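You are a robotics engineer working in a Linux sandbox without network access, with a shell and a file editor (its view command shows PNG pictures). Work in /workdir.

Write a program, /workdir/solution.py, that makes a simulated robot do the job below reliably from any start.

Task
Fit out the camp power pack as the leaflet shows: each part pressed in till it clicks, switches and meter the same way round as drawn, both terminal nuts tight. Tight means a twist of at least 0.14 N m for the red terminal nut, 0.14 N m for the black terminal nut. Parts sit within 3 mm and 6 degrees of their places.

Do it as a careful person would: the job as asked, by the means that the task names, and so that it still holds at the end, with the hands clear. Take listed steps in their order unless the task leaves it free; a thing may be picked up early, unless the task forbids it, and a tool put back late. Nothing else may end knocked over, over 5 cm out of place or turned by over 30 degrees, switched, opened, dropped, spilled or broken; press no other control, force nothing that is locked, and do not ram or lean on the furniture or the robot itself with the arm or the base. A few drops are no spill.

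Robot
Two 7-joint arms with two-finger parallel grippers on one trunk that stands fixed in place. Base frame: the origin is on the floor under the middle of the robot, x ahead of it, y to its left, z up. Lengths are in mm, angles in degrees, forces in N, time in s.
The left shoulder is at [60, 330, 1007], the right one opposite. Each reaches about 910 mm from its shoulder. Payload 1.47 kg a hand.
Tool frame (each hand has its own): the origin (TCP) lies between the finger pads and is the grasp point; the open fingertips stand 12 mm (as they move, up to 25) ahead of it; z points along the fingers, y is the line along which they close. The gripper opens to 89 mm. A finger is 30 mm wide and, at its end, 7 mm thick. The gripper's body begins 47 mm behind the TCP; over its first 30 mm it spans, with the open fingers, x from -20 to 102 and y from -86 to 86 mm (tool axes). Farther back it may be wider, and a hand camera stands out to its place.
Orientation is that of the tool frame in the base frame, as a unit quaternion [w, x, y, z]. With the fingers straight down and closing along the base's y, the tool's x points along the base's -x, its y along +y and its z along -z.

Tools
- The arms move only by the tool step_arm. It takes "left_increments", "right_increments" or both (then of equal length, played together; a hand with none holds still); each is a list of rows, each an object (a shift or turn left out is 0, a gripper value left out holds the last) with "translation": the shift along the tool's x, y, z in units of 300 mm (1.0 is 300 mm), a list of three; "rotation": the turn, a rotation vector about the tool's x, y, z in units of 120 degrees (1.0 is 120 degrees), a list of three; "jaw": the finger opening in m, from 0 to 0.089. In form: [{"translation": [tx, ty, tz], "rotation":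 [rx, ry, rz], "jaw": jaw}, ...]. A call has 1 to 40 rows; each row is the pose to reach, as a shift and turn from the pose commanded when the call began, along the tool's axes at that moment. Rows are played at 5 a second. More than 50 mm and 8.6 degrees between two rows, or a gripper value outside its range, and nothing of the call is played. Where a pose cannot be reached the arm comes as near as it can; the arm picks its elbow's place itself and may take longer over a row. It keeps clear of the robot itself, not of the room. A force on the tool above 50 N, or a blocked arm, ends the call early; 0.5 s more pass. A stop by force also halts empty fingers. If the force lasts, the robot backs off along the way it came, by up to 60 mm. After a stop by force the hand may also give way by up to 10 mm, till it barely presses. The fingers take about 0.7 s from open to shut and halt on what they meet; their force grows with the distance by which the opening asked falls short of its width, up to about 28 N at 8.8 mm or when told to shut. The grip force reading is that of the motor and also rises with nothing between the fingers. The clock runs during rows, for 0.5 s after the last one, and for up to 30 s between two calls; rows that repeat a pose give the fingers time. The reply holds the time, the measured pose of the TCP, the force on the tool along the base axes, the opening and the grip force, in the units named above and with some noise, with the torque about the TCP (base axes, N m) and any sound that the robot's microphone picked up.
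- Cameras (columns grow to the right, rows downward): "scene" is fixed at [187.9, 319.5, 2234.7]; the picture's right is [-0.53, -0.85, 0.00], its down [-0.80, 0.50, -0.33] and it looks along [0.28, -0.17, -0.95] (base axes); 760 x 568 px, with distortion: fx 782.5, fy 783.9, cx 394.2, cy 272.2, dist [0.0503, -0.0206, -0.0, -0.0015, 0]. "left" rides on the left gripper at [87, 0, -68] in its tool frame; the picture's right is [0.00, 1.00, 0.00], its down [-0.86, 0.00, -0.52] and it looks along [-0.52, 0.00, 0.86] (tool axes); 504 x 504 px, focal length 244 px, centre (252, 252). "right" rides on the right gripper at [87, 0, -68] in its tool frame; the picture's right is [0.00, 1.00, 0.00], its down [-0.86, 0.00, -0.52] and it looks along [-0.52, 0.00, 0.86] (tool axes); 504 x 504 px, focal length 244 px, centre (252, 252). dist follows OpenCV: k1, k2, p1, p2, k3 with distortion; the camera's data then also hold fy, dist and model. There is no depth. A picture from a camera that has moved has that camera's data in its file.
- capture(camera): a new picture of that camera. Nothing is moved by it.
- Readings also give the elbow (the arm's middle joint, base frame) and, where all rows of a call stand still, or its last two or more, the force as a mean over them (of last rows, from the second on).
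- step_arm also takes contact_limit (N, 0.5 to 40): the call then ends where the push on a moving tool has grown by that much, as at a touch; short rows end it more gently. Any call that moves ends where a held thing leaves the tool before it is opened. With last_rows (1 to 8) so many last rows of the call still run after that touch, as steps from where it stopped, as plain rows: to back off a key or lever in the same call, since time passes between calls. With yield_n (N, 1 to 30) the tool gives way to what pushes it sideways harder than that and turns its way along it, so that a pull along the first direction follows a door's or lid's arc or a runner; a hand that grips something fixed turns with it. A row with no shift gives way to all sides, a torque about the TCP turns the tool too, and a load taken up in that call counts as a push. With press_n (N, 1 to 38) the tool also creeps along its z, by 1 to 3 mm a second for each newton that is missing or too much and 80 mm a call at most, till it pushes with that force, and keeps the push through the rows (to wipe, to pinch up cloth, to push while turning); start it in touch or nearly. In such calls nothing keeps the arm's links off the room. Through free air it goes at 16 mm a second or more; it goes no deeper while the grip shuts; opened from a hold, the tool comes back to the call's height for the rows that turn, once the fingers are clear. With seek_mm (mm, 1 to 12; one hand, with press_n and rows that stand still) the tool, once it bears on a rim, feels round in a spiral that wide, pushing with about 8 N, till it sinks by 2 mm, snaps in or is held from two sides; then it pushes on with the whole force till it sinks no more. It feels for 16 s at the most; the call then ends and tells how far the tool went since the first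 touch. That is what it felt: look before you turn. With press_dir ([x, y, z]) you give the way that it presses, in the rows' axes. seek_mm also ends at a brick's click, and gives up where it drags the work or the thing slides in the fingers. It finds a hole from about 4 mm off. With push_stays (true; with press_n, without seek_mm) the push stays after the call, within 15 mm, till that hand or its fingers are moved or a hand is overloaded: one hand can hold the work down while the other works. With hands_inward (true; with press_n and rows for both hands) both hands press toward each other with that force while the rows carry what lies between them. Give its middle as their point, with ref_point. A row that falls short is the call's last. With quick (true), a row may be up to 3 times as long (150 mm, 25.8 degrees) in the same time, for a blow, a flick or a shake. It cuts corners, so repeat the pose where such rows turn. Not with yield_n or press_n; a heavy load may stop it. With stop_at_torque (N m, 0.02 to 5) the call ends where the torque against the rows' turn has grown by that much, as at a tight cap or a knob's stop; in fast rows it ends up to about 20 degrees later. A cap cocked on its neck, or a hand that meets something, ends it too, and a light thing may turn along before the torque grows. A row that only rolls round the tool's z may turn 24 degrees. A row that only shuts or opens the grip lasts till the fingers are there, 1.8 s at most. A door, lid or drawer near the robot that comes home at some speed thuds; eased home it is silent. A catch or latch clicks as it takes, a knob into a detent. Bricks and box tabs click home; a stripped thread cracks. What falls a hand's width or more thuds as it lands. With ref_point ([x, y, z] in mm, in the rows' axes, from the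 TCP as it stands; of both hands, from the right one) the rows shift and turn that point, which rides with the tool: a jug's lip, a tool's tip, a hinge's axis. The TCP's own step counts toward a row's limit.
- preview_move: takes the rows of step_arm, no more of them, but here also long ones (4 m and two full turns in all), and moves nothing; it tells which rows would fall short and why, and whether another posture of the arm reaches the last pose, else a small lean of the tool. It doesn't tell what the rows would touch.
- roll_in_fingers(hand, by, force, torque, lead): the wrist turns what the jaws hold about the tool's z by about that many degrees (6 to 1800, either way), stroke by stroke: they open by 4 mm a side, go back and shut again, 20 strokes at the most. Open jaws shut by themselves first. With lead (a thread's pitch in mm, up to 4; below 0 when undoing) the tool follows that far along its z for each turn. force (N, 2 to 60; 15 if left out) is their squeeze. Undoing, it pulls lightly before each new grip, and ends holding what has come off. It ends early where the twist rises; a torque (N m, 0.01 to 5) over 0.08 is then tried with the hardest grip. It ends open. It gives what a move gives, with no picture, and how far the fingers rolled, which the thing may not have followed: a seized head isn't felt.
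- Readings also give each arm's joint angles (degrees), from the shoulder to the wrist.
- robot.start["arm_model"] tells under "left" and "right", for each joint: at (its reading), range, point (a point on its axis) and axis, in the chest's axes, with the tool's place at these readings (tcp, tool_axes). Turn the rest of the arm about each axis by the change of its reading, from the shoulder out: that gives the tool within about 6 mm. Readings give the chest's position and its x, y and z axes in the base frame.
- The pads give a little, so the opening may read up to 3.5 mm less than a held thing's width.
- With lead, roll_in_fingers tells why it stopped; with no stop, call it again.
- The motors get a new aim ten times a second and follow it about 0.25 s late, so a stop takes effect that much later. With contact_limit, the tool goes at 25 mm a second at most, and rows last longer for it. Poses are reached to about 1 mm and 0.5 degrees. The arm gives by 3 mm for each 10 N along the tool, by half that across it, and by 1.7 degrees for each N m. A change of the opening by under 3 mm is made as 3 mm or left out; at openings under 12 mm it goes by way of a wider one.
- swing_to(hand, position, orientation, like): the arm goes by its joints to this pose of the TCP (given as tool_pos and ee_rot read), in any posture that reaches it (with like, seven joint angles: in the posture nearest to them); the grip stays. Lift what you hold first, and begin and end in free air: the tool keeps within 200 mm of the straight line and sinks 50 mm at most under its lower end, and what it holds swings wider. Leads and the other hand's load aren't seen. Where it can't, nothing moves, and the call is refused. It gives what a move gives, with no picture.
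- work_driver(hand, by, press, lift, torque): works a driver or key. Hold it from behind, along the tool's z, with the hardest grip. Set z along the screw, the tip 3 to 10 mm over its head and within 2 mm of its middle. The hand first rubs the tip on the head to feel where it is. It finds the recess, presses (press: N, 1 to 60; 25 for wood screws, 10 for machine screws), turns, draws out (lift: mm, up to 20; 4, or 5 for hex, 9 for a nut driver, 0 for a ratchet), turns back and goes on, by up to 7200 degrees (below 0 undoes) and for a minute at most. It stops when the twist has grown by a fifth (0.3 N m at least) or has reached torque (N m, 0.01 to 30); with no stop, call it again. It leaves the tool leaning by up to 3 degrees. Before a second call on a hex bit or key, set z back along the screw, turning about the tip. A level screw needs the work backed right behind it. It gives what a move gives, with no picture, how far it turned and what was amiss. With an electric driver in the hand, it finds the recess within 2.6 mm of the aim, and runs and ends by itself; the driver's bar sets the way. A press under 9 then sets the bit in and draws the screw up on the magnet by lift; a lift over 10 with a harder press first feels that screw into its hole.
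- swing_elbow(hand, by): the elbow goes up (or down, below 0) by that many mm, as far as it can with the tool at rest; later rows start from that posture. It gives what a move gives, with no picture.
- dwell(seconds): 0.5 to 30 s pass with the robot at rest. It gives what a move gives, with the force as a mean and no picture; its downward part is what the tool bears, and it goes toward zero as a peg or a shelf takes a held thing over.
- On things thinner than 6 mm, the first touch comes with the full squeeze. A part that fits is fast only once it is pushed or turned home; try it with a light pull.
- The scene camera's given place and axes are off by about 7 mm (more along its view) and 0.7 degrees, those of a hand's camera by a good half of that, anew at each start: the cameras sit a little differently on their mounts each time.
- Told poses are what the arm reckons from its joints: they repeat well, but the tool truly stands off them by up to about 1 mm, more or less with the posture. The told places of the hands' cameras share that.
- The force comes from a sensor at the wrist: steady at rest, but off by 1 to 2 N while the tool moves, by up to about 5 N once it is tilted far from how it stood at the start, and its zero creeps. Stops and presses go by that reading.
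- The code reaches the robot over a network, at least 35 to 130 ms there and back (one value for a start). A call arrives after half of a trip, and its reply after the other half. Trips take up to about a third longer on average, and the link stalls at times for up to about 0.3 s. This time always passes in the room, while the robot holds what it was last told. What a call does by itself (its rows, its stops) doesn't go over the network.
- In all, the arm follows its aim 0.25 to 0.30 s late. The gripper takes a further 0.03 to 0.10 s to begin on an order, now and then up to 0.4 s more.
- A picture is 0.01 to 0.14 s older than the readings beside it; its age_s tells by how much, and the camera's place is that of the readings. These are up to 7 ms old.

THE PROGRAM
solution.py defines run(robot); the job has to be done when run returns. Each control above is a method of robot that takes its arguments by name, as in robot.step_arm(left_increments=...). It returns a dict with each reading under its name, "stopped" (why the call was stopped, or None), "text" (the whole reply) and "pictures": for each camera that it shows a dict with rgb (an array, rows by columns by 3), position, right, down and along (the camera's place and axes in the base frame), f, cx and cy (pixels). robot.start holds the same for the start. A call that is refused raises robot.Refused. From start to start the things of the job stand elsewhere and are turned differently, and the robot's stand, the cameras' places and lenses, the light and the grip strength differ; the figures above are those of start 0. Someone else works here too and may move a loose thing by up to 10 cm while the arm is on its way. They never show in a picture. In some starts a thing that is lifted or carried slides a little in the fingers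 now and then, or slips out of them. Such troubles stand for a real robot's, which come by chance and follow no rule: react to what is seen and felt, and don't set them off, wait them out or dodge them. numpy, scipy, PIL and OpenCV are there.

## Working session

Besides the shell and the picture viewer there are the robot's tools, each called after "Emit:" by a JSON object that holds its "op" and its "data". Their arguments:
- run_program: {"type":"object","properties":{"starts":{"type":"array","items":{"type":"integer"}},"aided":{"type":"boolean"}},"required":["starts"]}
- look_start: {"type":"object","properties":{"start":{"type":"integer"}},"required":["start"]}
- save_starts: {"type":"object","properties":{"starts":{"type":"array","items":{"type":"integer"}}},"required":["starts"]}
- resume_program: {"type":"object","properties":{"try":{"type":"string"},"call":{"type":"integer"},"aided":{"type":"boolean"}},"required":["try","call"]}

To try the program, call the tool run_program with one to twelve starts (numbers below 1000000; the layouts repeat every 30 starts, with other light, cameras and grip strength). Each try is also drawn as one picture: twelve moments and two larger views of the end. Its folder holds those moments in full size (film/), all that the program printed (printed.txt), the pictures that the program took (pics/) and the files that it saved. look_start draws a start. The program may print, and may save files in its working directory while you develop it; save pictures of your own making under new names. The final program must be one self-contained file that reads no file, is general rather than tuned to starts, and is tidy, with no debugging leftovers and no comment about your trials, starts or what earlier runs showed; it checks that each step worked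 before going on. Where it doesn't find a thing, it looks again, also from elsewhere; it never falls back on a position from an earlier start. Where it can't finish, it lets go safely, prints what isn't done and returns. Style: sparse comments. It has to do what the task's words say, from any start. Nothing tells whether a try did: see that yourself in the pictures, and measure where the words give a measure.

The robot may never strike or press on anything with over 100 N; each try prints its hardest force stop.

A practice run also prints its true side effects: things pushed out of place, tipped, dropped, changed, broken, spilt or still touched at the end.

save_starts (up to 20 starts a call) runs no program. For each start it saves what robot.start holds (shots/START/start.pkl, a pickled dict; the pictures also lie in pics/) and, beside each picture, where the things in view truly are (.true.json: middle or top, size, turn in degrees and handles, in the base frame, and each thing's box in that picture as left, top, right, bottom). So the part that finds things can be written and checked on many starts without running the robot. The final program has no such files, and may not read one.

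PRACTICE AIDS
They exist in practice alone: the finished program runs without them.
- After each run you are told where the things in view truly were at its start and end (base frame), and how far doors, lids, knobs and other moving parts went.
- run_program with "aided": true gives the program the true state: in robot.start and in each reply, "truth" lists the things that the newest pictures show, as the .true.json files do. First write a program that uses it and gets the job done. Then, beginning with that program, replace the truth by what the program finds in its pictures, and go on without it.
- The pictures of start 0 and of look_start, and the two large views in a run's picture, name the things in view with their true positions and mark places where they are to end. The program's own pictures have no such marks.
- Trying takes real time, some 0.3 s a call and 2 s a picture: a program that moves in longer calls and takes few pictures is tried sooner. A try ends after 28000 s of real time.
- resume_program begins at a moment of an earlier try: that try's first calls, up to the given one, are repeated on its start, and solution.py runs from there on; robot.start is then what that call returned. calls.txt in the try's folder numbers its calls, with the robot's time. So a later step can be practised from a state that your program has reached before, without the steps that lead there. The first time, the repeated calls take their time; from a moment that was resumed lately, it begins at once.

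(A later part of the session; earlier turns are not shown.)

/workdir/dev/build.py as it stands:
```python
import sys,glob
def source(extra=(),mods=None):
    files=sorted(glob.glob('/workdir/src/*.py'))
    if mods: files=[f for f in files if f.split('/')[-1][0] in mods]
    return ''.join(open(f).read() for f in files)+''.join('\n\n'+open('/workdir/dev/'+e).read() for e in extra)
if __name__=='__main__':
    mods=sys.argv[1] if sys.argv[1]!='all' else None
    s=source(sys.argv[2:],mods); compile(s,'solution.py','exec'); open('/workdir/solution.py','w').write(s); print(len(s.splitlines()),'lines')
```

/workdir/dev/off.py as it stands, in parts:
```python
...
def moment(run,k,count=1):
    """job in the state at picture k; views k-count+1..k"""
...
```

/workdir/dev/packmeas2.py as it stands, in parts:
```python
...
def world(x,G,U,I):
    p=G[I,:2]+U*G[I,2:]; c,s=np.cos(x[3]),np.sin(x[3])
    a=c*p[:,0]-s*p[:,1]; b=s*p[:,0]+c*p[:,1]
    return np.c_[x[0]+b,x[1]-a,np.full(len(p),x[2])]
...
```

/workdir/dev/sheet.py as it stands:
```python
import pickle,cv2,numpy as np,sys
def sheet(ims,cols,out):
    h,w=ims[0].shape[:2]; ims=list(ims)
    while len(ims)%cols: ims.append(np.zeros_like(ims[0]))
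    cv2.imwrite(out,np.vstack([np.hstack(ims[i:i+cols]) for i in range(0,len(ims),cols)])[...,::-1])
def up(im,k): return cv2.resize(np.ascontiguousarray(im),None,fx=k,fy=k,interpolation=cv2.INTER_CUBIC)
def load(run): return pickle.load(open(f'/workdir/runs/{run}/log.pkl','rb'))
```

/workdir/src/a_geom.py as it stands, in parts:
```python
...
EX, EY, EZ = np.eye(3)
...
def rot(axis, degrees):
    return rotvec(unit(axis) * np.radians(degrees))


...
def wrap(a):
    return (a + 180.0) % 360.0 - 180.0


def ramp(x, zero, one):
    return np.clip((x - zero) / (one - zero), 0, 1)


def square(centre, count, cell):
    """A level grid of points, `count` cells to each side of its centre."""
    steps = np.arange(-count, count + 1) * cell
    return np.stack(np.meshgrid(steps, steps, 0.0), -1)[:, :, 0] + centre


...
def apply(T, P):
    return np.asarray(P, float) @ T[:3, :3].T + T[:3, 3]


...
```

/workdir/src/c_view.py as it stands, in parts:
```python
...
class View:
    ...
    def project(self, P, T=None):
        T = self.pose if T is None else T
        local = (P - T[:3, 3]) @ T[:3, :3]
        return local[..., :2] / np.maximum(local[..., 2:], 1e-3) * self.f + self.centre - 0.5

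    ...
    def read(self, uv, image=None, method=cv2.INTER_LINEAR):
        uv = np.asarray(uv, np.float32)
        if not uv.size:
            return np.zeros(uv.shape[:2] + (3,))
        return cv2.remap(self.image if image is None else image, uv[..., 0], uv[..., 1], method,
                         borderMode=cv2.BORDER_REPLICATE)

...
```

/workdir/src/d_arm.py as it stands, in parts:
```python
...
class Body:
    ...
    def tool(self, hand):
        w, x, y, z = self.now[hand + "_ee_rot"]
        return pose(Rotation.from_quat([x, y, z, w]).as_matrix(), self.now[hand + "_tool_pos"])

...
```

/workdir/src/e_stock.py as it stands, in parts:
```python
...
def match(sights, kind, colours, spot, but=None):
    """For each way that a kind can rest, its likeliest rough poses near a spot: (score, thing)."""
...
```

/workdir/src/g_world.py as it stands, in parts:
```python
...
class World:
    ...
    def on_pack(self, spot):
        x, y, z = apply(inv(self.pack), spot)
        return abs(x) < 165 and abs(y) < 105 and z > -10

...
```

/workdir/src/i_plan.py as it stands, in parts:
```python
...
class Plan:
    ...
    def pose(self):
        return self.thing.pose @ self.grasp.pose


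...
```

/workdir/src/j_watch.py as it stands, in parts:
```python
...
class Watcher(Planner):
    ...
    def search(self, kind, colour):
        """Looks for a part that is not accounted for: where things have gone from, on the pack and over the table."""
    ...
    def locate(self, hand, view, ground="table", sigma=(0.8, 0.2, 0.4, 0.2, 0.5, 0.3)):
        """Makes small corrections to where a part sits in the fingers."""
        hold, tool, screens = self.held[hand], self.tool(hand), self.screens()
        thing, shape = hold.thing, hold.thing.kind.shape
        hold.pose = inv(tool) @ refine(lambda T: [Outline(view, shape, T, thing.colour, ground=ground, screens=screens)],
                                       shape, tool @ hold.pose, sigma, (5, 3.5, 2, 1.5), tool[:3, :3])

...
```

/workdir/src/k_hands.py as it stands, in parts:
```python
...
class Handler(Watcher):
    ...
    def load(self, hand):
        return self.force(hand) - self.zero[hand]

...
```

```bash
cd /workdir/dev; export OMP_NUM_THREADS=1 OPENBLAS_NUM_THREADS=1; awk '/^STEP 18 /{f=1} /^STEP 19/{f=0} f' ../runs/030_start37/trace.txt | grep -E "picture|CONFIRM|FAULT|LAY_DOWN" | head -24; cat > t_tmp.py <<'E'
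from off import *
L=pickle.load(open('/workdir/runs/030_start37/log.pkl','rb'))
import re
ks=[int(x) for x in sys.argv[1:]]
ims=[cv2.imdecode(np.frombuffer(L[k][1]['rgb'],np.uint8),1)[::-1,::-1] for k in ks]
sheet(ims,3,'/tmp/a.png')
E
```

```text
   1647 picture #260 left
CONFIRM* clear cover True  fit 0.62 moved [-2.2 -1.2] 0.2
   1656 picture #261 left
FAULT face [ 14. -14. 113.]
   1668 picture #262 left
   1672 picture #263 left
   1675 picture #264 left
   1678 picture #265 left
   1683 picture #266 right
CONFIRM* clear cover True  fit 0.70 moved [ 6.5 -2. ] 10.4
   1686 picture #267 right
CONFIRM* clear cover True  fit 0.59 moved [-0.8 -1.4] 9.0
   1689 picture #268 right
CONFIRM* clear cover True  fit 0.50 moved [-0.3  0. ] 0.7
LAY_DOWN
   1698 picture #269 right
   1703 picture #270 right
CONFIRM* clear cover True  fit 0.26 moved [-2.2 -2.2] 0.9
   1706 picture #271 right
CONFIRM* clear cover True  fit 0.23 moved [0.1 0.2] 0.0
   1715 picture #272 right
LAY_DOWN
   1734 picture #273 right
   1739 picture #274 right
```

```bash
cd /workdir/dev; export OMP_NUM_THREADS=1 OPENBLAS_NUM_THREADS=1; python t_tmp.py 260 261 264 268 271 272
```

```text
(no output)
```

View /tmp/a.png

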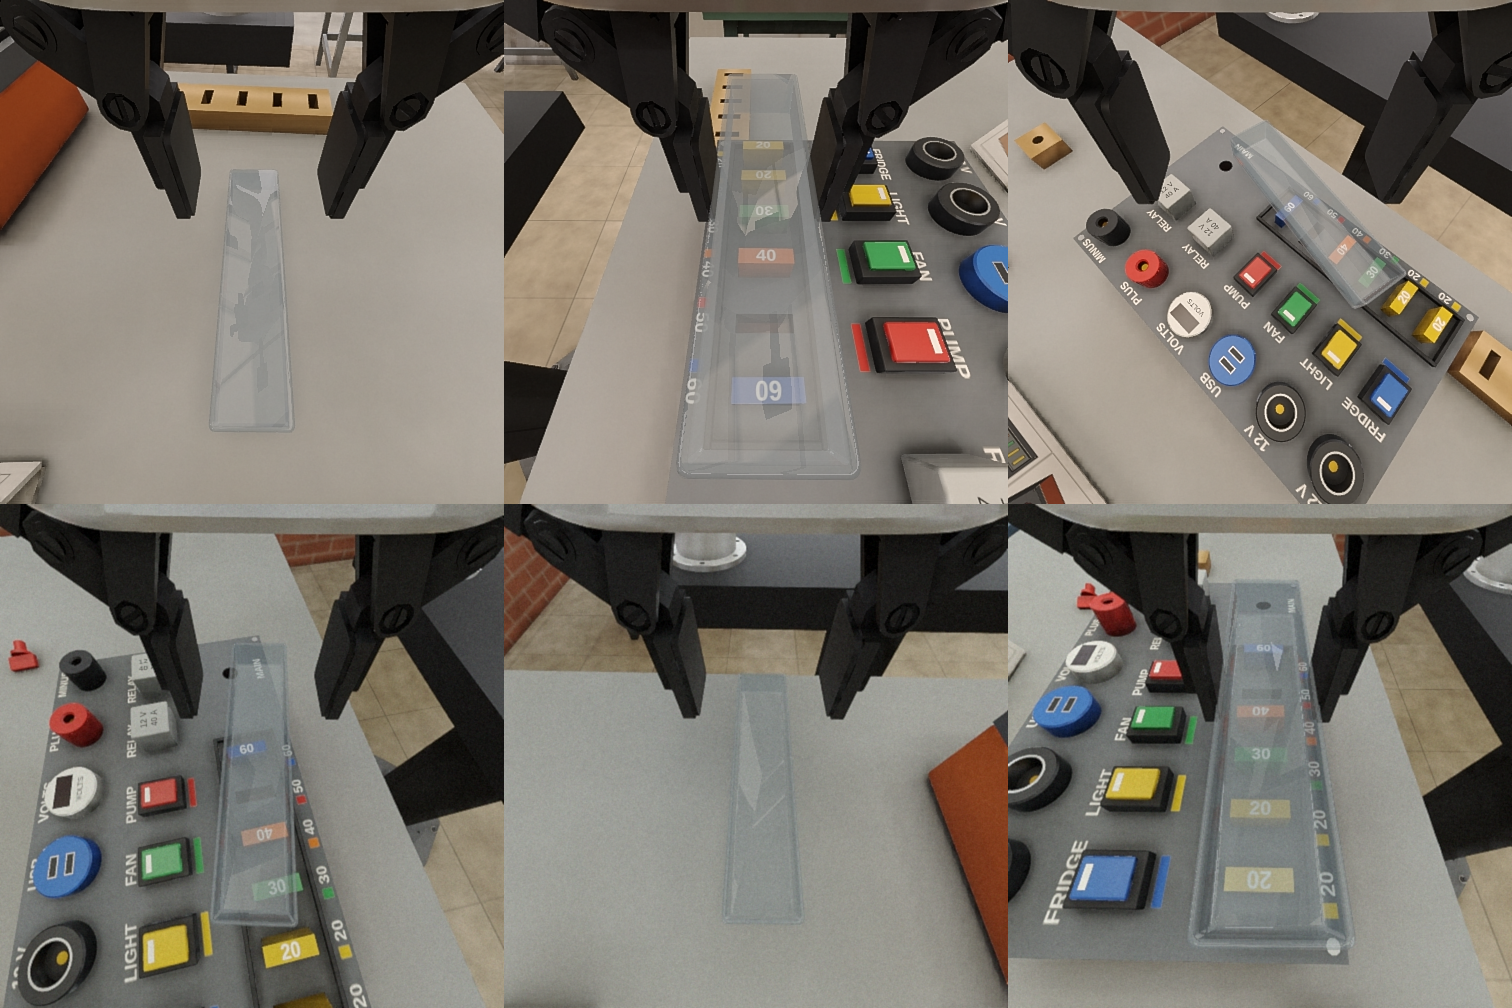

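```bash
cd /workdir; cat > /tmp/nat.py <<'E'
import glob,re,sys
tot=0
for d in sorted(glob.glob('runs/0[23]*')):
    try: L=open(d+'/trace.txt').read().splitlines()
    except: continue
    if sum(l.startswith('STEP') for l in L)<15: continue
    tot+=1
    out=[];last=-99;step=''
    for i,l in enumerate(L):
        if l.startswith('FAULT'): last=i
        if l.startswith('STEP'): step=l.split()[1]
        if l.startswith('TROUBLE') and ('slipped' in l or 'turned in' in l) and i-last>8 and not L[i-1].startswith('TROUBLE'):
            # find the call
            j=i
            c=[x for x in L[max(0,i-5):i] if re.match(r'\s+\d+ \[',x)]
            c=[x for x in c if 'left the tool' in x] or c[:1]
            m=re.search(r'\] (\w*) ([lr]) (.*?)p=(\[.*?\])',c[0]) if c else None
            out.append(f"{step}:{l.split('the ')[1].split(' slipped')[0]} {m.group(1) or 'line' if m else ''} {m.group(4) if m else ''}")
    print(d[5:],out)
print(tot)
E
python /tmp/nat.py
```

```text
026_start5 []
027_start12 []
027_start13 []
027_start15 []
027_start2 ['7:yellow switch line [605.7, 157.9, 928.5]']
027_start21 ['9:red switch line [461.3, 193.7, 864.7]']
027_start28 []
027_start7 ['19:red key line [629.3, -240.5, 923.6]']
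029_start30 []
029_start31 []
029_start32 []
029_start33 ['2:black lighter outlet line [400.5, -104.1, 909.0]', '18:clear cover line [703.2, 192.4, 919.5]', '18:clear cover line [703.1, 191.7, 822.3]', '18:clear cover line [707.1, 188.6, 820.3]']
029_start35 ['7:yellow switch turned in  line [284.4, 275.7, 817.3]', '7:yellow switch swing [557.5, 107.8, 929.8]']
029_start36 ['13:yellow fuse line [445.1, 149.4, 798.9]']
029_start53 []
029_start55 []
030_start37 []
030_start38 ['18:clear cover line [578.0, 235.6, 921.8]']
030_start39 ['1:black nut swing [597.1, -270.1, 926.2]', '12:yellow fuse line [609.4, 174.7, 846.8]', '14:green fuse swing [511.1, -293.1, 875.8]']
030_start40 ['9:red switch swing [605.1, -105.6, 916.7]']
030_start41 ['6:blue switch swing [584.0, -332.0, 878.4]', '9:red switch line [520.7, -10.2, 884.6]']
030_start42 []
030_start43 ['3:black lighter outlet line [747.2, -184.5, 890.7]']
030_start44 []
030_start45 ['0:red nut swing [751.2, -45.9, 913.2]', '11:grey relay line [704.5, -153.1, 878.6]', '12:yellow fuse swing [610.0, -186.4, 878.5]', '13:clear cover line [545.5, -293.4, 939.4]', '14:clear cover line [524.8, -173.3, 945.7]']
030_start46 []
26
```

```bash
cd /workdir; cat src/f_grasp.py src/e_stock.py
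```

```text
# ---------------------------------------------------------------- grasps

class Grasp:
    """A tool pose in a part's frame and the width held; snug if the pads lie flat on the part."""

    def __init__(self, T, width, cost, snug=True):
        self.pose, self.width, self.cost, self.snug = T, width, cost, snug

    def turned(self, S):
        return Grasp(S @ self.pose, self.width, self.cost, self.snug)


def effort(area, lean):
    return 60.0 / area + (lean / 22.0) ** 2


def bite(solid, closing, approach, walls, lean):
    """Places the pads over as much of a solid as the walls (normal, least height) allow."""
    R = np.column_stack([np.cross(closing, approach), closing, approach])
    centre, half = (solid.lo + solid.hi) / 2, (solid.hi - solid.lo) / 2
    endways = abs(closing[2]) > 0.9
    width = 2 * half[0] if solid.round and not endways else 2 * float(np.abs(closing) @ half)
    if width > 60:
        return None
    first, second = (EX, EY) if endways else (EZ, np.cross(EZ, closing))
    line = solid.round and not endways
    spans = [min(float(np.abs(axis) @ half), 16) for axis in (first, second * (not line))]
    a, b = np.meshgrid(*[(np.arange(12) - 5.5) / 6 * s for s in spans])
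    face = (np.outer(a, first) + np.outer(b, second)) @ R
    inset = 3.0 * line * np.abs(second @ R)
    dx, dz = np.arange(-27, 27.1, 0.5), np.arange(-14, 27, 0.5)
    in_x = np.clip(15.5 - inset[0] - np.abs(face[:, 0] - dx[:, None]), 0, 1)
    in_z = np.clip(19.0 - inset[2] - np.abs(face[:, 2] - dz[:, None] + 18.5), 0, 1)
    area = in_x @ in_z.T / len(face) * 4 * spans[0] * (spans[1] or 8)
    pads = corners((-15, -width / 2 - 12, -37), (15, width / 2 + 12, 0)) @ R.T + centre
    for normal, least in walls:
        along = normal @ R
        area = area * ((pads @ normal).min() + along[0] * dx[:, None] + along[2] * dz >= least)
    i, j = np.unravel_index(np.argmax(area * (1 - 0.002 * np.abs(dx)[:, None] - 0.001 * np.abs(dz))), area.shape)
    if area[i, j] < 36:
        return None
    return Grasp(pose(R, centre + R @ (dx[i], 0, dz[j] - tip(width))), width, effort(area[i, j], lean) + 1.5 * endways)


def symmetries(kind):
    count = kind.turns or 24
    return np.array([pose(rot(EZ, 360 * k / count)) for k in range(count)])


@functools.lru_cache(maxsize=None)
def head_grasps(kind):
    """Grasps from above with which a part can be pressed in; one of each symmetric set."""
    solid = kind.shape.solids[kind.head[0]]
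    out = []
    for turn in np.arange(0, 360 / (kind.turns or 24), 15 if solid.round else 90):
        closing = rot(EZ, turn) @ EY
        for lean in (0, 6, -6, 12, -12, 18, -18, 24, -24):
            out.append(bite(solid, closing, rot(closing, lean) @ -EZ, [(EZ, kind.head[1])], lean))
    return [g for g in out if g is not None]


@functools.lru_cache(maxsize=None)
def table_grasps(kind, rest, by_foot):
    """Grasps of a resting part: by its foot, leaving the head free, or anywhere firm."""
    up = kind.rests[rest][2, :3]
    solid = kind.shape.solids[(kind.foot if by_foot else kind.head)[0]]
    walls = [(up, (kind.shape.points @ up).min() + 1.7)] + [(-EZ, -kind.foot[1])] * by_foot
    if not solid.round:
        ways = [(solid, EX), (solid, EY)]
    elif abs(up[2]) > 0.9:
        ways = [(solid, rot(EZ, turn) @ EX) for turn in range(0, 180, 15)]
    else:
        ways = [(solid, unit(np.cross(up, EZ)))]
    if not by_foot:
        low, high = kind.shape.lo[2], kind.shape.hi[2]
        ways.append((box(*(solid.hi - solid.lo)[:2] * 0.7, (low, high), "paint"), EZ))
    out = []
    for (part, closing), sign in itertools.product(ways, (1, -1)):
        if abs(closing @ up) < 0.4:
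            down = unit(closing * (closing @ up) - up)
            for lean in (0, 10, -10, 20, -20, 30, -30, 38, -38, 46, -46):
                out.append(bite(part, sign * closing, rot(closing, lean) @ down, walls, lean))
    return [g for g in out if g is not None]


@functools.lru_cache(maxsize=None)
def loose_grasps(kind, rest):
    """Grasps of a resting part from any side, in which it may turn as the fingers shut."""
    P = apply(kind.rests[rest], kind.shape.points)
    top, long = P[:, 2].max(), kind is COVER
    pad = np.array([(x, 0, z) for x in np.arange(-14, 15, 2.0) for z in np.arange(-36, 0, 2.0)])
    out = []
    for side, lean, roll in itertools.product((0, 180) if long else range(0, 360, 12),
                                              (0, 7, -7, 13, -13, 19, -19, 26, -26, 35), (0, 10, -10, 17, -17)):
        R = rot(EZ, side) @ rot(EX, roll) @ tool_axes(0, lean)
        along, across = rot(EZ, side)[:, :2].T
        width = float(np.ptp(P @ R[:, 1]))
        face, drop = pad @ R.T, width / 2 * abs(R[2, 1])
        for depth in {min(top - 1.7, 19.0), min(top - 1.7, 9.0 + 2 * drop)}:
            rise = top - depth + drop + 15 * abs(R[2, 0])
            covered = face[face[:, 2] + rise + drop < top]
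            if len(covered) < 20 or width > 60:
                continue
            centre = across * (np.ptp(P @ across) / 2 + (P @ across).min()) - covered.mean(0) * (1, 1, 0) + rise * EZ
            for offset in (0, 25, -25, 45, -45) if long else (0, 6, -6):
                T = inv(kind.rests[rest]) @ pose(R, centre + offset * along) @ shift(z=-tip(width))
                askew = 2.0 + abs(roll) / 7 + abs(offset) / (25 if long else 8)
                out.append(Grasp(T, width, effort(2.0 * len(covered), lean) + askew, snug=False))
    return sorted(out, key=lambda g: g.cost)


# ---------------------------------------------------------------- finding the loose things

HUES = dict(red=(2, 8), orange=(25, 7), wood=(35, 8), yellow=(47, 8), green=(125, 25), blue=(221, 16))
SEEDS = list(HUES) + ["black", "white", "clear"]
STOCK = [step[:2] for step in STEPS] + [(RACK, "wood"), (BLOCK, "wood")]


def by_kind(pairs):
    return {kind: list(dict.fromkeys(c for k, c in pairs if k is kind)) for kind, _ in pairs}


def likeness(rgb):
    """How much each pixel looks like each colour, on a ground that is 1."""
    hue, sat, value = np.moveaxis(cv2.cvtColor(np.maximum(rgb, 1e-3), cv2.COLOR_RGB2HSV), -1, 0)
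    blueness = (rgb[..., 2] - rgb[..., 0]) / np.maximum(value, 0.3)
    vivid, dull = ramp(sat, 0.15, 0.3) * ramp(value, 0.25, 0.45), ramp(sat, 0.28, 0.16)
    out = {name: vivid * ramp(np.abs(wrap(hue - centre)), 1.7 * width, width) for name, (centre, width) in HUES.items()}
    out["black"] = ramp(value, 0.9, 0.6) * ramp(sat * value, 0.18, 0.1)
    out["hole"] = ramp(value, 0.72, 0.55)
    out["white"] = out["grey"] = dull * ramp(value, 0.35, 0.5) * (0.75 + ramp(np.abs(value - 1), 0.03, 0.07) / 4)
    out["clear"] = ramp(blueness, 0.02, 0.05) * dull * ramp(value, 0.6, 0.72)
    out["bright"] = dull * ramp(value, 1.05, 1.12)
    out["bare"] = ramp(sat, 0.2, 0.1) * ramp(value, 0.58, 0.88) * (1 - out["bright"])
    return out


def gains(like):
    """For each colour, how much better it explains each pixel than the bare ground does."""
    out = {name: 1.25 * value - 0.25 - 0.75 * like["bare"] - 0.25 * like["bare"] * value
           for name, value in like.items()}
    out["grey"] = out["grey"] - 0.6 * like["black"]
    out["white"] = out["white"] - like["black"]
    out["glass"] = 0.6 - 1.4 * like["bright"] - 0.4 * like["bare"]
    out["clear"] = like["grey"] * (1 - like["hole"]) * (2 * like["clear"] - 1)
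    return out


class Sight:
    """A view of the table or of the pack's face, evened out so that this ground is 1 all over."""

    def __init__(self, view, world, on_pack=False):
        self.view, self.on_pack = view, on_pack
        ground, covers, holes = world.face() if on_pack else (world.table, world.fixtures(), [])
        self.level = world.pack[2, 3] if on_pack else TABLE
        self.hidden = view.hidden | ~view.mask([ground]) | view.mask(covers, 3)
        small = cv2.resize(view.image, None, fx=1 / 6, fy=1 / 6, interpolation=cv2.INTER_AREA)
        shown = cv2.resize(np.float32(self.hidden), small.shape[1::-1], interpolation=cv2.INTER_AREA) == 0
        light = np.ones(3, np.float32)
        for tint, dark, blur in ((0.1, 0.7, 40), (0.035, 0.85, 12), (0.025, 0.9, 5), (0.02, 0.92, 4)):
            ratio = small / light
            value = ratio.mean(2)
            bare = np.float32(shown & (np.ptp(ratio, axis=2) < tint) & (value > dark) & (value * dark < 1))[..., None]
            light = ((cv2.GaussianBlur(small * bare, (0, 0), blur) + 0.01 * light)
                     / (cv2.GaussianBlur(bare, (0, 0), blur)[..., None] + 0.01))
        self.image = view.image / cv2.resize(light, view.image.shape[1::-1])
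        self.hidden |= view.mask(holes, 3) & (self.image[..., 1:].max(2) < 1.08) & (self.image[..., 0] < 1.3)
        self.taken, self.fitted = {}, [t.blocks() for t in world.things if t.fitted and on_pack]

    def covered(self, but=None, hidden=None):
        out = (self.hidden if hidden is None else hidden).flatten()
        for thing, pixels in self.taken.items():
            out[pixels] |= thing is not but
        return out.reshape(self.hidden.shape)

    def take(self, thing):
        grow = 2 + int(1.5 * self.view.f / np.linalg.norm(thing.middle - self.view.eye))
        self.taken[thing] = np.flatnonzero(self.view.mask(thing.bodies(), grow))

    def sample(self, P, but=None):
        """How much points look like each colour, and which of them are shown."""
        like = likeness(self.view.read(self.view.project(P), self.image))
        if self.on_pack:
            like["clear"] = like["bright"]
        return like, self.view.shows(P, self.covered(but))

    def labels(self, shape, T, P):
        """Which solid should be seen at each of the points."""
        rays = P.reshape(-1, 3) - self.view.eye
        reach, solid = shape.cast(apply(inv(T), self.view.eye), rays @ T[:3, :3])
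        return np.where(self.view.eye[2] + reach * rays[:, 2] > self.level - 0.5, solid, -1)

    def outliner(self, thing, but=None):
        """A function that gives a thing's outline at a pose."""
        hidden = self.covered(but, self.view.hidden if self.on_pack else None)
        ground = "face" if self.on_pack else "table"
        return lambda T: Outline(self.view, thing.kind.shape, T, thing.colour, hidden, ground, floor=self.level - 0.5)


def best_sights(sights, spot, radius, but=None, count=3):
    """The views that show a spot best."""
    P = square(spot, 4, radius / 4)
    worth = np.array([(s.view.shows(P, s.covered(but)).mean() * (s.view.eye - spot)[2]) ** 2
                      / np.sum((s.view.eye - spot) ** 2) ** 2 for s in sights])
    return [sights[k] for k in np.argsort(-worth)[:count] if worth[k] > 0.15 * worth.max()]


def match(sights, kind, colours, spot, but=None):
    """For each way that a kind can rest, its likeliest rough poses near a spot: (score, thing)."""
    shape = kind.shape
    cell, half, reach = kind.radius / 15, 21, 13
    centre = np.array([*spot[:2], sights[0].level + 12])
    ways = [((k, lift), yaw) for k, yaw in kind.ways
            for lift in ({0, -kind.sink, 14} if sights[0].on_pack and kind.rests[k][2, 2] > 0.9 else {0})]
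    poses = [pose(rot(EZ, yaw), centre + (lift - 12) * EZ) @ kind.rests[k] for (k, lift), yaw in ways]
    scores = np.zeros((len(poses), len(colours), (2 * reach + 1) ** 2), np.float32)
    for sight in sights:
        like, shown = sight.sample(square(centre, half + reach, cell), but)
        gain = gains(like)
        seen = np.array([sight.labels(shape, T, square(centre, half, cell)) for T in poses])
        for name in {s.colour for s in shape.solids}:
            template = np.float32(np.isin(seen, [i for i, s in enumerate(shape.solids) if s.colour == name]))
            for k, colour in enumerate(colours if name == "paint" else [name]):
                windows = sliding_window_view(np.float32(gain[colour] * shown), (2 * half + 1,) * 2)
                product = template @ windows.reshape(scores.shape[2], -1).T
                scores[:, slice(k, k + 1) if name == "paint" else slice(None)] += product[:, None]
    steps, out = square(np.zeros(3), reach, cell).reshape(-1, 3), []
    for lie in sorted({lie for lie, _ in ways}):
        mine = [way for way in range(len(ways)) if ways[way][0] == lie]
        for _ in range(2):
            if mine:
                way, k, at = np.unravel_index(np.argmax(scores[mine]), scores[mine].shape)
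                out.append((scores[mine[way], k, at] * cell ** 2 * (1.0 if lie[0] < kind.usual else 0.85),
                            Thing(kind, colours[k], shift(*steps[at]) @ poses[mine[way]])))
                mine = [w for w in mine if abs(wrap(ways[w][1] - ways[mine[way]][1])) > 20]
    return out


def explained(sights, thing, but=None):
    """The area that a thing explains better than the bare table, the area shown and the area hidden."""
    cell = thing.kind.radius / 24
    P = square(thing.middle, 36, cell)
    total = area = unseen = 0.0
    for sight in sights:
        like, shown = sight.sample(P, but)
        gain, seen = gains(like), sight.labels(thing.kind.shape, thing.pose, P).reshape(shown.shape)
        for i, solid in enumerate(thing.kind.shape.solids):
            total += gain[solid.tint(thing.colour)][shown & (seen == i)].sum()
        area += (shown & (seen >= 0)).sum()
        unseen += (~shown & (seen >= 0)).sum()
    return np.array([total, area, unseen]) * cell ** 2


def settle(sights, thing, but=None):
    """Fits a thing's pose to its edges; on the pack it may lie aslant."""
    shape, outliners = thing.kind.shape, [s.outliner(thing, but) for s in sights]

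    def outlines(T):
        return [outliner(T) for outliner in outliners]

    nearest = min(np.linalg.norm(s.view.eye - thing.middle) for s in sights)
    first = float(np.clip((2 + thing.kind.radius / 30) * sights[0].view.f / nearest, 2.5, 7))
    thing.pose = refine(outlines, shape, thing.pose, (2, 2, 0.01, 0.01, 0.01, 8), np.geomspace(first, 1.5, 4))
    thing.fit = support(outlines(thing.pose))
    if sights[0].on_pack:
        aslant = refine(outlines, shape, thing.pose, (2, 2, 3, 8, 8, 8), np.geomspace(1.5 * first, 1.5, 7))
        fit = support(outlines(aslant))
        if fit > thing.fit + 0.07:
            thing.pose, thing.fit = aslant, fit
    return thing


def worth(sights, thing, but=None):
    """Settles a thing's pose and tells how well the views bear it out; 0 if they do not."""
    gain, area, unseen = explained(sights, settle(sights, thing, but), but) / len(sights)
    thing.share = gain / max(area, 1)
    plain = thing.fit > 0.3 and thing.share > 0.2 or thing.fit > 0.12 and thing.kind is COVER and thing.share > 0.4
    if thing.kind is not COVER and any(clearance(thing.blocks()[None], other)[0] < -4 for other in sights[0].fitted):
        return 0.0
    return gain * (thing.fit + 0.1) if plain and area > (0.2 if sights[0].on_pack else 0.6) * unseen else 0.0


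def identify(sights, spot, kinds, but=None):
    """The thing that best explains what the views show at a spot, if any does, and its worth."""
    found = []
    for kind, colours in kinds.items():
        chosen = best_sights(sights, spot, kind.radius, but)
        rough = match(chosen, kind, colours, spot, but) if chosen else []
        if rough and kind.radius > 50:
            chosen = best_sights(sights, rough[0][1].middle, kind.radius, but) or chosen
            rough = match(chosen, kind, colours, rough[0][1].middle, but)
        found += [(score / len(chosen), thing, chosen) for score, thing in rough]
    found.sort(key=lambda entry: -entry[0])
    rated = [(thing, worth(chosen, thing, but)) for score, thing, chosen in found[:7] if score > 0.6 * found[0][0]]
    return max([(None, 0.0)] + rated, key=lambda entry: entry[1])


def discover(sights, centre, radius, wanted):
    """Finds the things round a spot that are not accounted for yet."""
    cell = 3.0
    P = square((*centre[:2], sights[0].level + 10), int(radius / cell), cell)
    likes, weights = [], []
    for sight in sights:
        like, shown = sight.sample(P)
        like["white"], like["black"] = like["bright"], like["black"] * like["hole"]
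        likes.append(np.float16([like[name] for name in SEEDS]))
        weights.append(shown * np.float32((300 / np.linalg.norm(P - sight.view.eye, axis=2)) ** 4))
    total = np.maximum(sum(weights), 0.3)
    tried, found = np.zeros(total.shape, bool), []
    maps = None
    while True:
        if maps is None:
            maps = sum(like * (w * s.view.shows(P, s.covered())) for like, w, s in zip(likes, weights, sights)) / total
            maps = ndimage.gaussian_filter(maps, (0, 2, 2))
        strength = maps.sum(0) * ~tried
        at = np.unravel_index(np.argmax(strength), strength.shape)
        if strength[at] < 0.35:
            return found
        present = {name for name, value in zip(SEEDS, maps[(slice(None), *at)]) if value > 0.2 * strength[at]}
        kinds = {kind: colours for kind, colours in wanted.items()
                 if present & {s.tint(c) for s in kind.shape.solids for c in colours if not s.flat}}
        tried |= np.linalg.norm(P - P[at], axis=2) < 14
        thing = identify(sights, P[at], kinds)[0]
        if thing:
            found.append(thing)
            maps = None
            for sight in sights:
                sight.take(thing)
```

```bash
cd /workdir/dev; export OMP_NUM_THREADS=1 OPENBLAS_NUM_THREADS=1; cat > t_yaw4.py <<'E'
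from off import *
ims=[]
for d in sorted(glob.glob('/workdir/runs/029_*')+glob.glob('/workdir/runs/030_*')):
    run=d.split('/')[-1]
    try: L,S=[pickle.load(open(f'{d}/{f}.pkl','rb')) for f in ('log','states')]
    except: continue
    out=[]
    for k,(hand,pic,now) in enumerate(L):
        s=S.get(k)
        if not s or hand not in s['held']: continue
        th,T,w,rest=s['held'][hand]
        if th[0] not in ('USB outlet','volt meter') or rest[2,2]<.9: continue
        m,(v,)=moment(run,k); hold=m.held[hand]
        W=m.tool(hand)@hold.pose
        if not m.world.on_pack(W[:3,3]+20*EZ): continue
        m.locate(hand,v,'face')
        shape=hold.thing.kind.shape
        P=square((0,0,shape.hi[2]),60,.25); inside=ramp(np.linalg.norm(P[...,:2],axis=2),15.5,13.5)
        marks=np.any([np.all((P>s.lo)[...,:2]&(P<s.hi)[...,:2],axis=2) for s in shape.solids[2:]],0)
        tpl=inside*(marks-np.average(marks,weights=inside))
        top=lambda turn: v.read(v.project(apply(m.tool(hand)@hold.pose@pose(rot(EZ,turn)),P))).mean(2)
        turns=np.arange(-180,180,5)/hold.thing.kind.turns
        sc=np.array([(top(t)*tpl).sum()/ (tpl**2).sum() for t in turns]); b=turns[np.argmin(sc)]
        far=np.abs(wrap((turns-b)*hold.thing.kind.turns))/hold.thing.kind.turns>45
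        out.append(f'{th[0][0]}{k}:{b:.0f}({sc.min():.2f}/{sc[far].min():.2f})')
    print(run,' '.join(out),flush=True)
E
python t_yaw4.py
```

```text
029_start30 U36:0(-0.22/-0.02) v38:0(-0.68/-0.26)
029_start31 U42:-2(-0.18/-0.02) v44:0(-0.60/-0.24)
029_start32 U110:2(-0.20/-0.07) v112:0(-0.68/-0.32)
029_start33 U85:0(-0.25/-0.05) v87:0(-0.58/-0.22)
029_start35 U31:0(-0.24/-0.04) U40:0(-0.22/-0.03) v42:0(-0.55/-0.20)
029_start36 U31:0(-0.23/-0.03) v33:0(-0.54/-0.22)
029_start51 U31:0(-0.23/-0.04) v33:0(-0.32/-0.13) v42:0(-0.29/-0.13)
029_start53 U46:2(-0.16/-0.01) v48:0(-0.63/-0.25)
029_start54 U35:0(-0.19/-0.06) v37:0(-0.73/-0.30)
029_start55 U31:-2(-0.12/-0.01) U37:5(-0.12/-0.01) v39:0(-0.72/-0.29)
030_start37 U36:-2(-0.14/-0.01) U37:0(-0.17/-0.01) v39:0(-0.50/-0.21) v65:0(-0.48/-0.20) v66:0(-0.50/-0.21)
030_start38 U33:-2(-0.18/-0.04) U34:0(-0.19/-0.03) v36:0(-0.54/-0.20) v37:0(-0.52/-0.19)
030_start39 U40:-2(-0.15/-0.02) U41:0(-0.18/-0.02) v43:0(-0.31/-0.11) v44:0(-0.30/-0.10)
030_start40 U49:0(-0.23/-0.04) U50:0(-0.22/-0.04) v52:0(-0.31/-0.16) v53:0(-0.36/-0.17)
030_start41 U31:0(-0.22/-0.04) U32:0(-0.20/-0.03) v34:0(-0.59/-0.22) v35:0(-0.56/-0.21)
030_start42 U33:-2(-0.13/-0.01) U44:0(-0.18/-0.02) U45:0(-0.19/-0.02) v47:0(-0.61/-0.23) v48:0(-0.58/-0.22)
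030_start43 U49:0(-0.20/-0.03) U50:0(-0.20/-0.03) v52:0(-0.81/-0.29) v53:0(-0.79/-0.28)
030_start44 U31:0(-0.20/-0.02) U32:0(-0.18/-0.02) U40:0(-0.18/-0.02) U41:0(-0.19/-0.03) v43:0(-0.44/-0.18) v44:0(-0.45/-0.18)
030_start45 U45:2(-0.01/0.00) U49:0(-0.15/-0.02) U50:0(-0.19/-0.03) v52:0(-0.78/-0.28) v53:0(-0.83/-0.30)
030_start46 U46:-65(-0.14/-0.01) U47:-90(-0.11/-0.01) U48:-88(-0.10/-0.01) v50:0(-0.72/-0.27) v58:0(-0.62/-0.22) v59:0(-0.63/-0.22)
```

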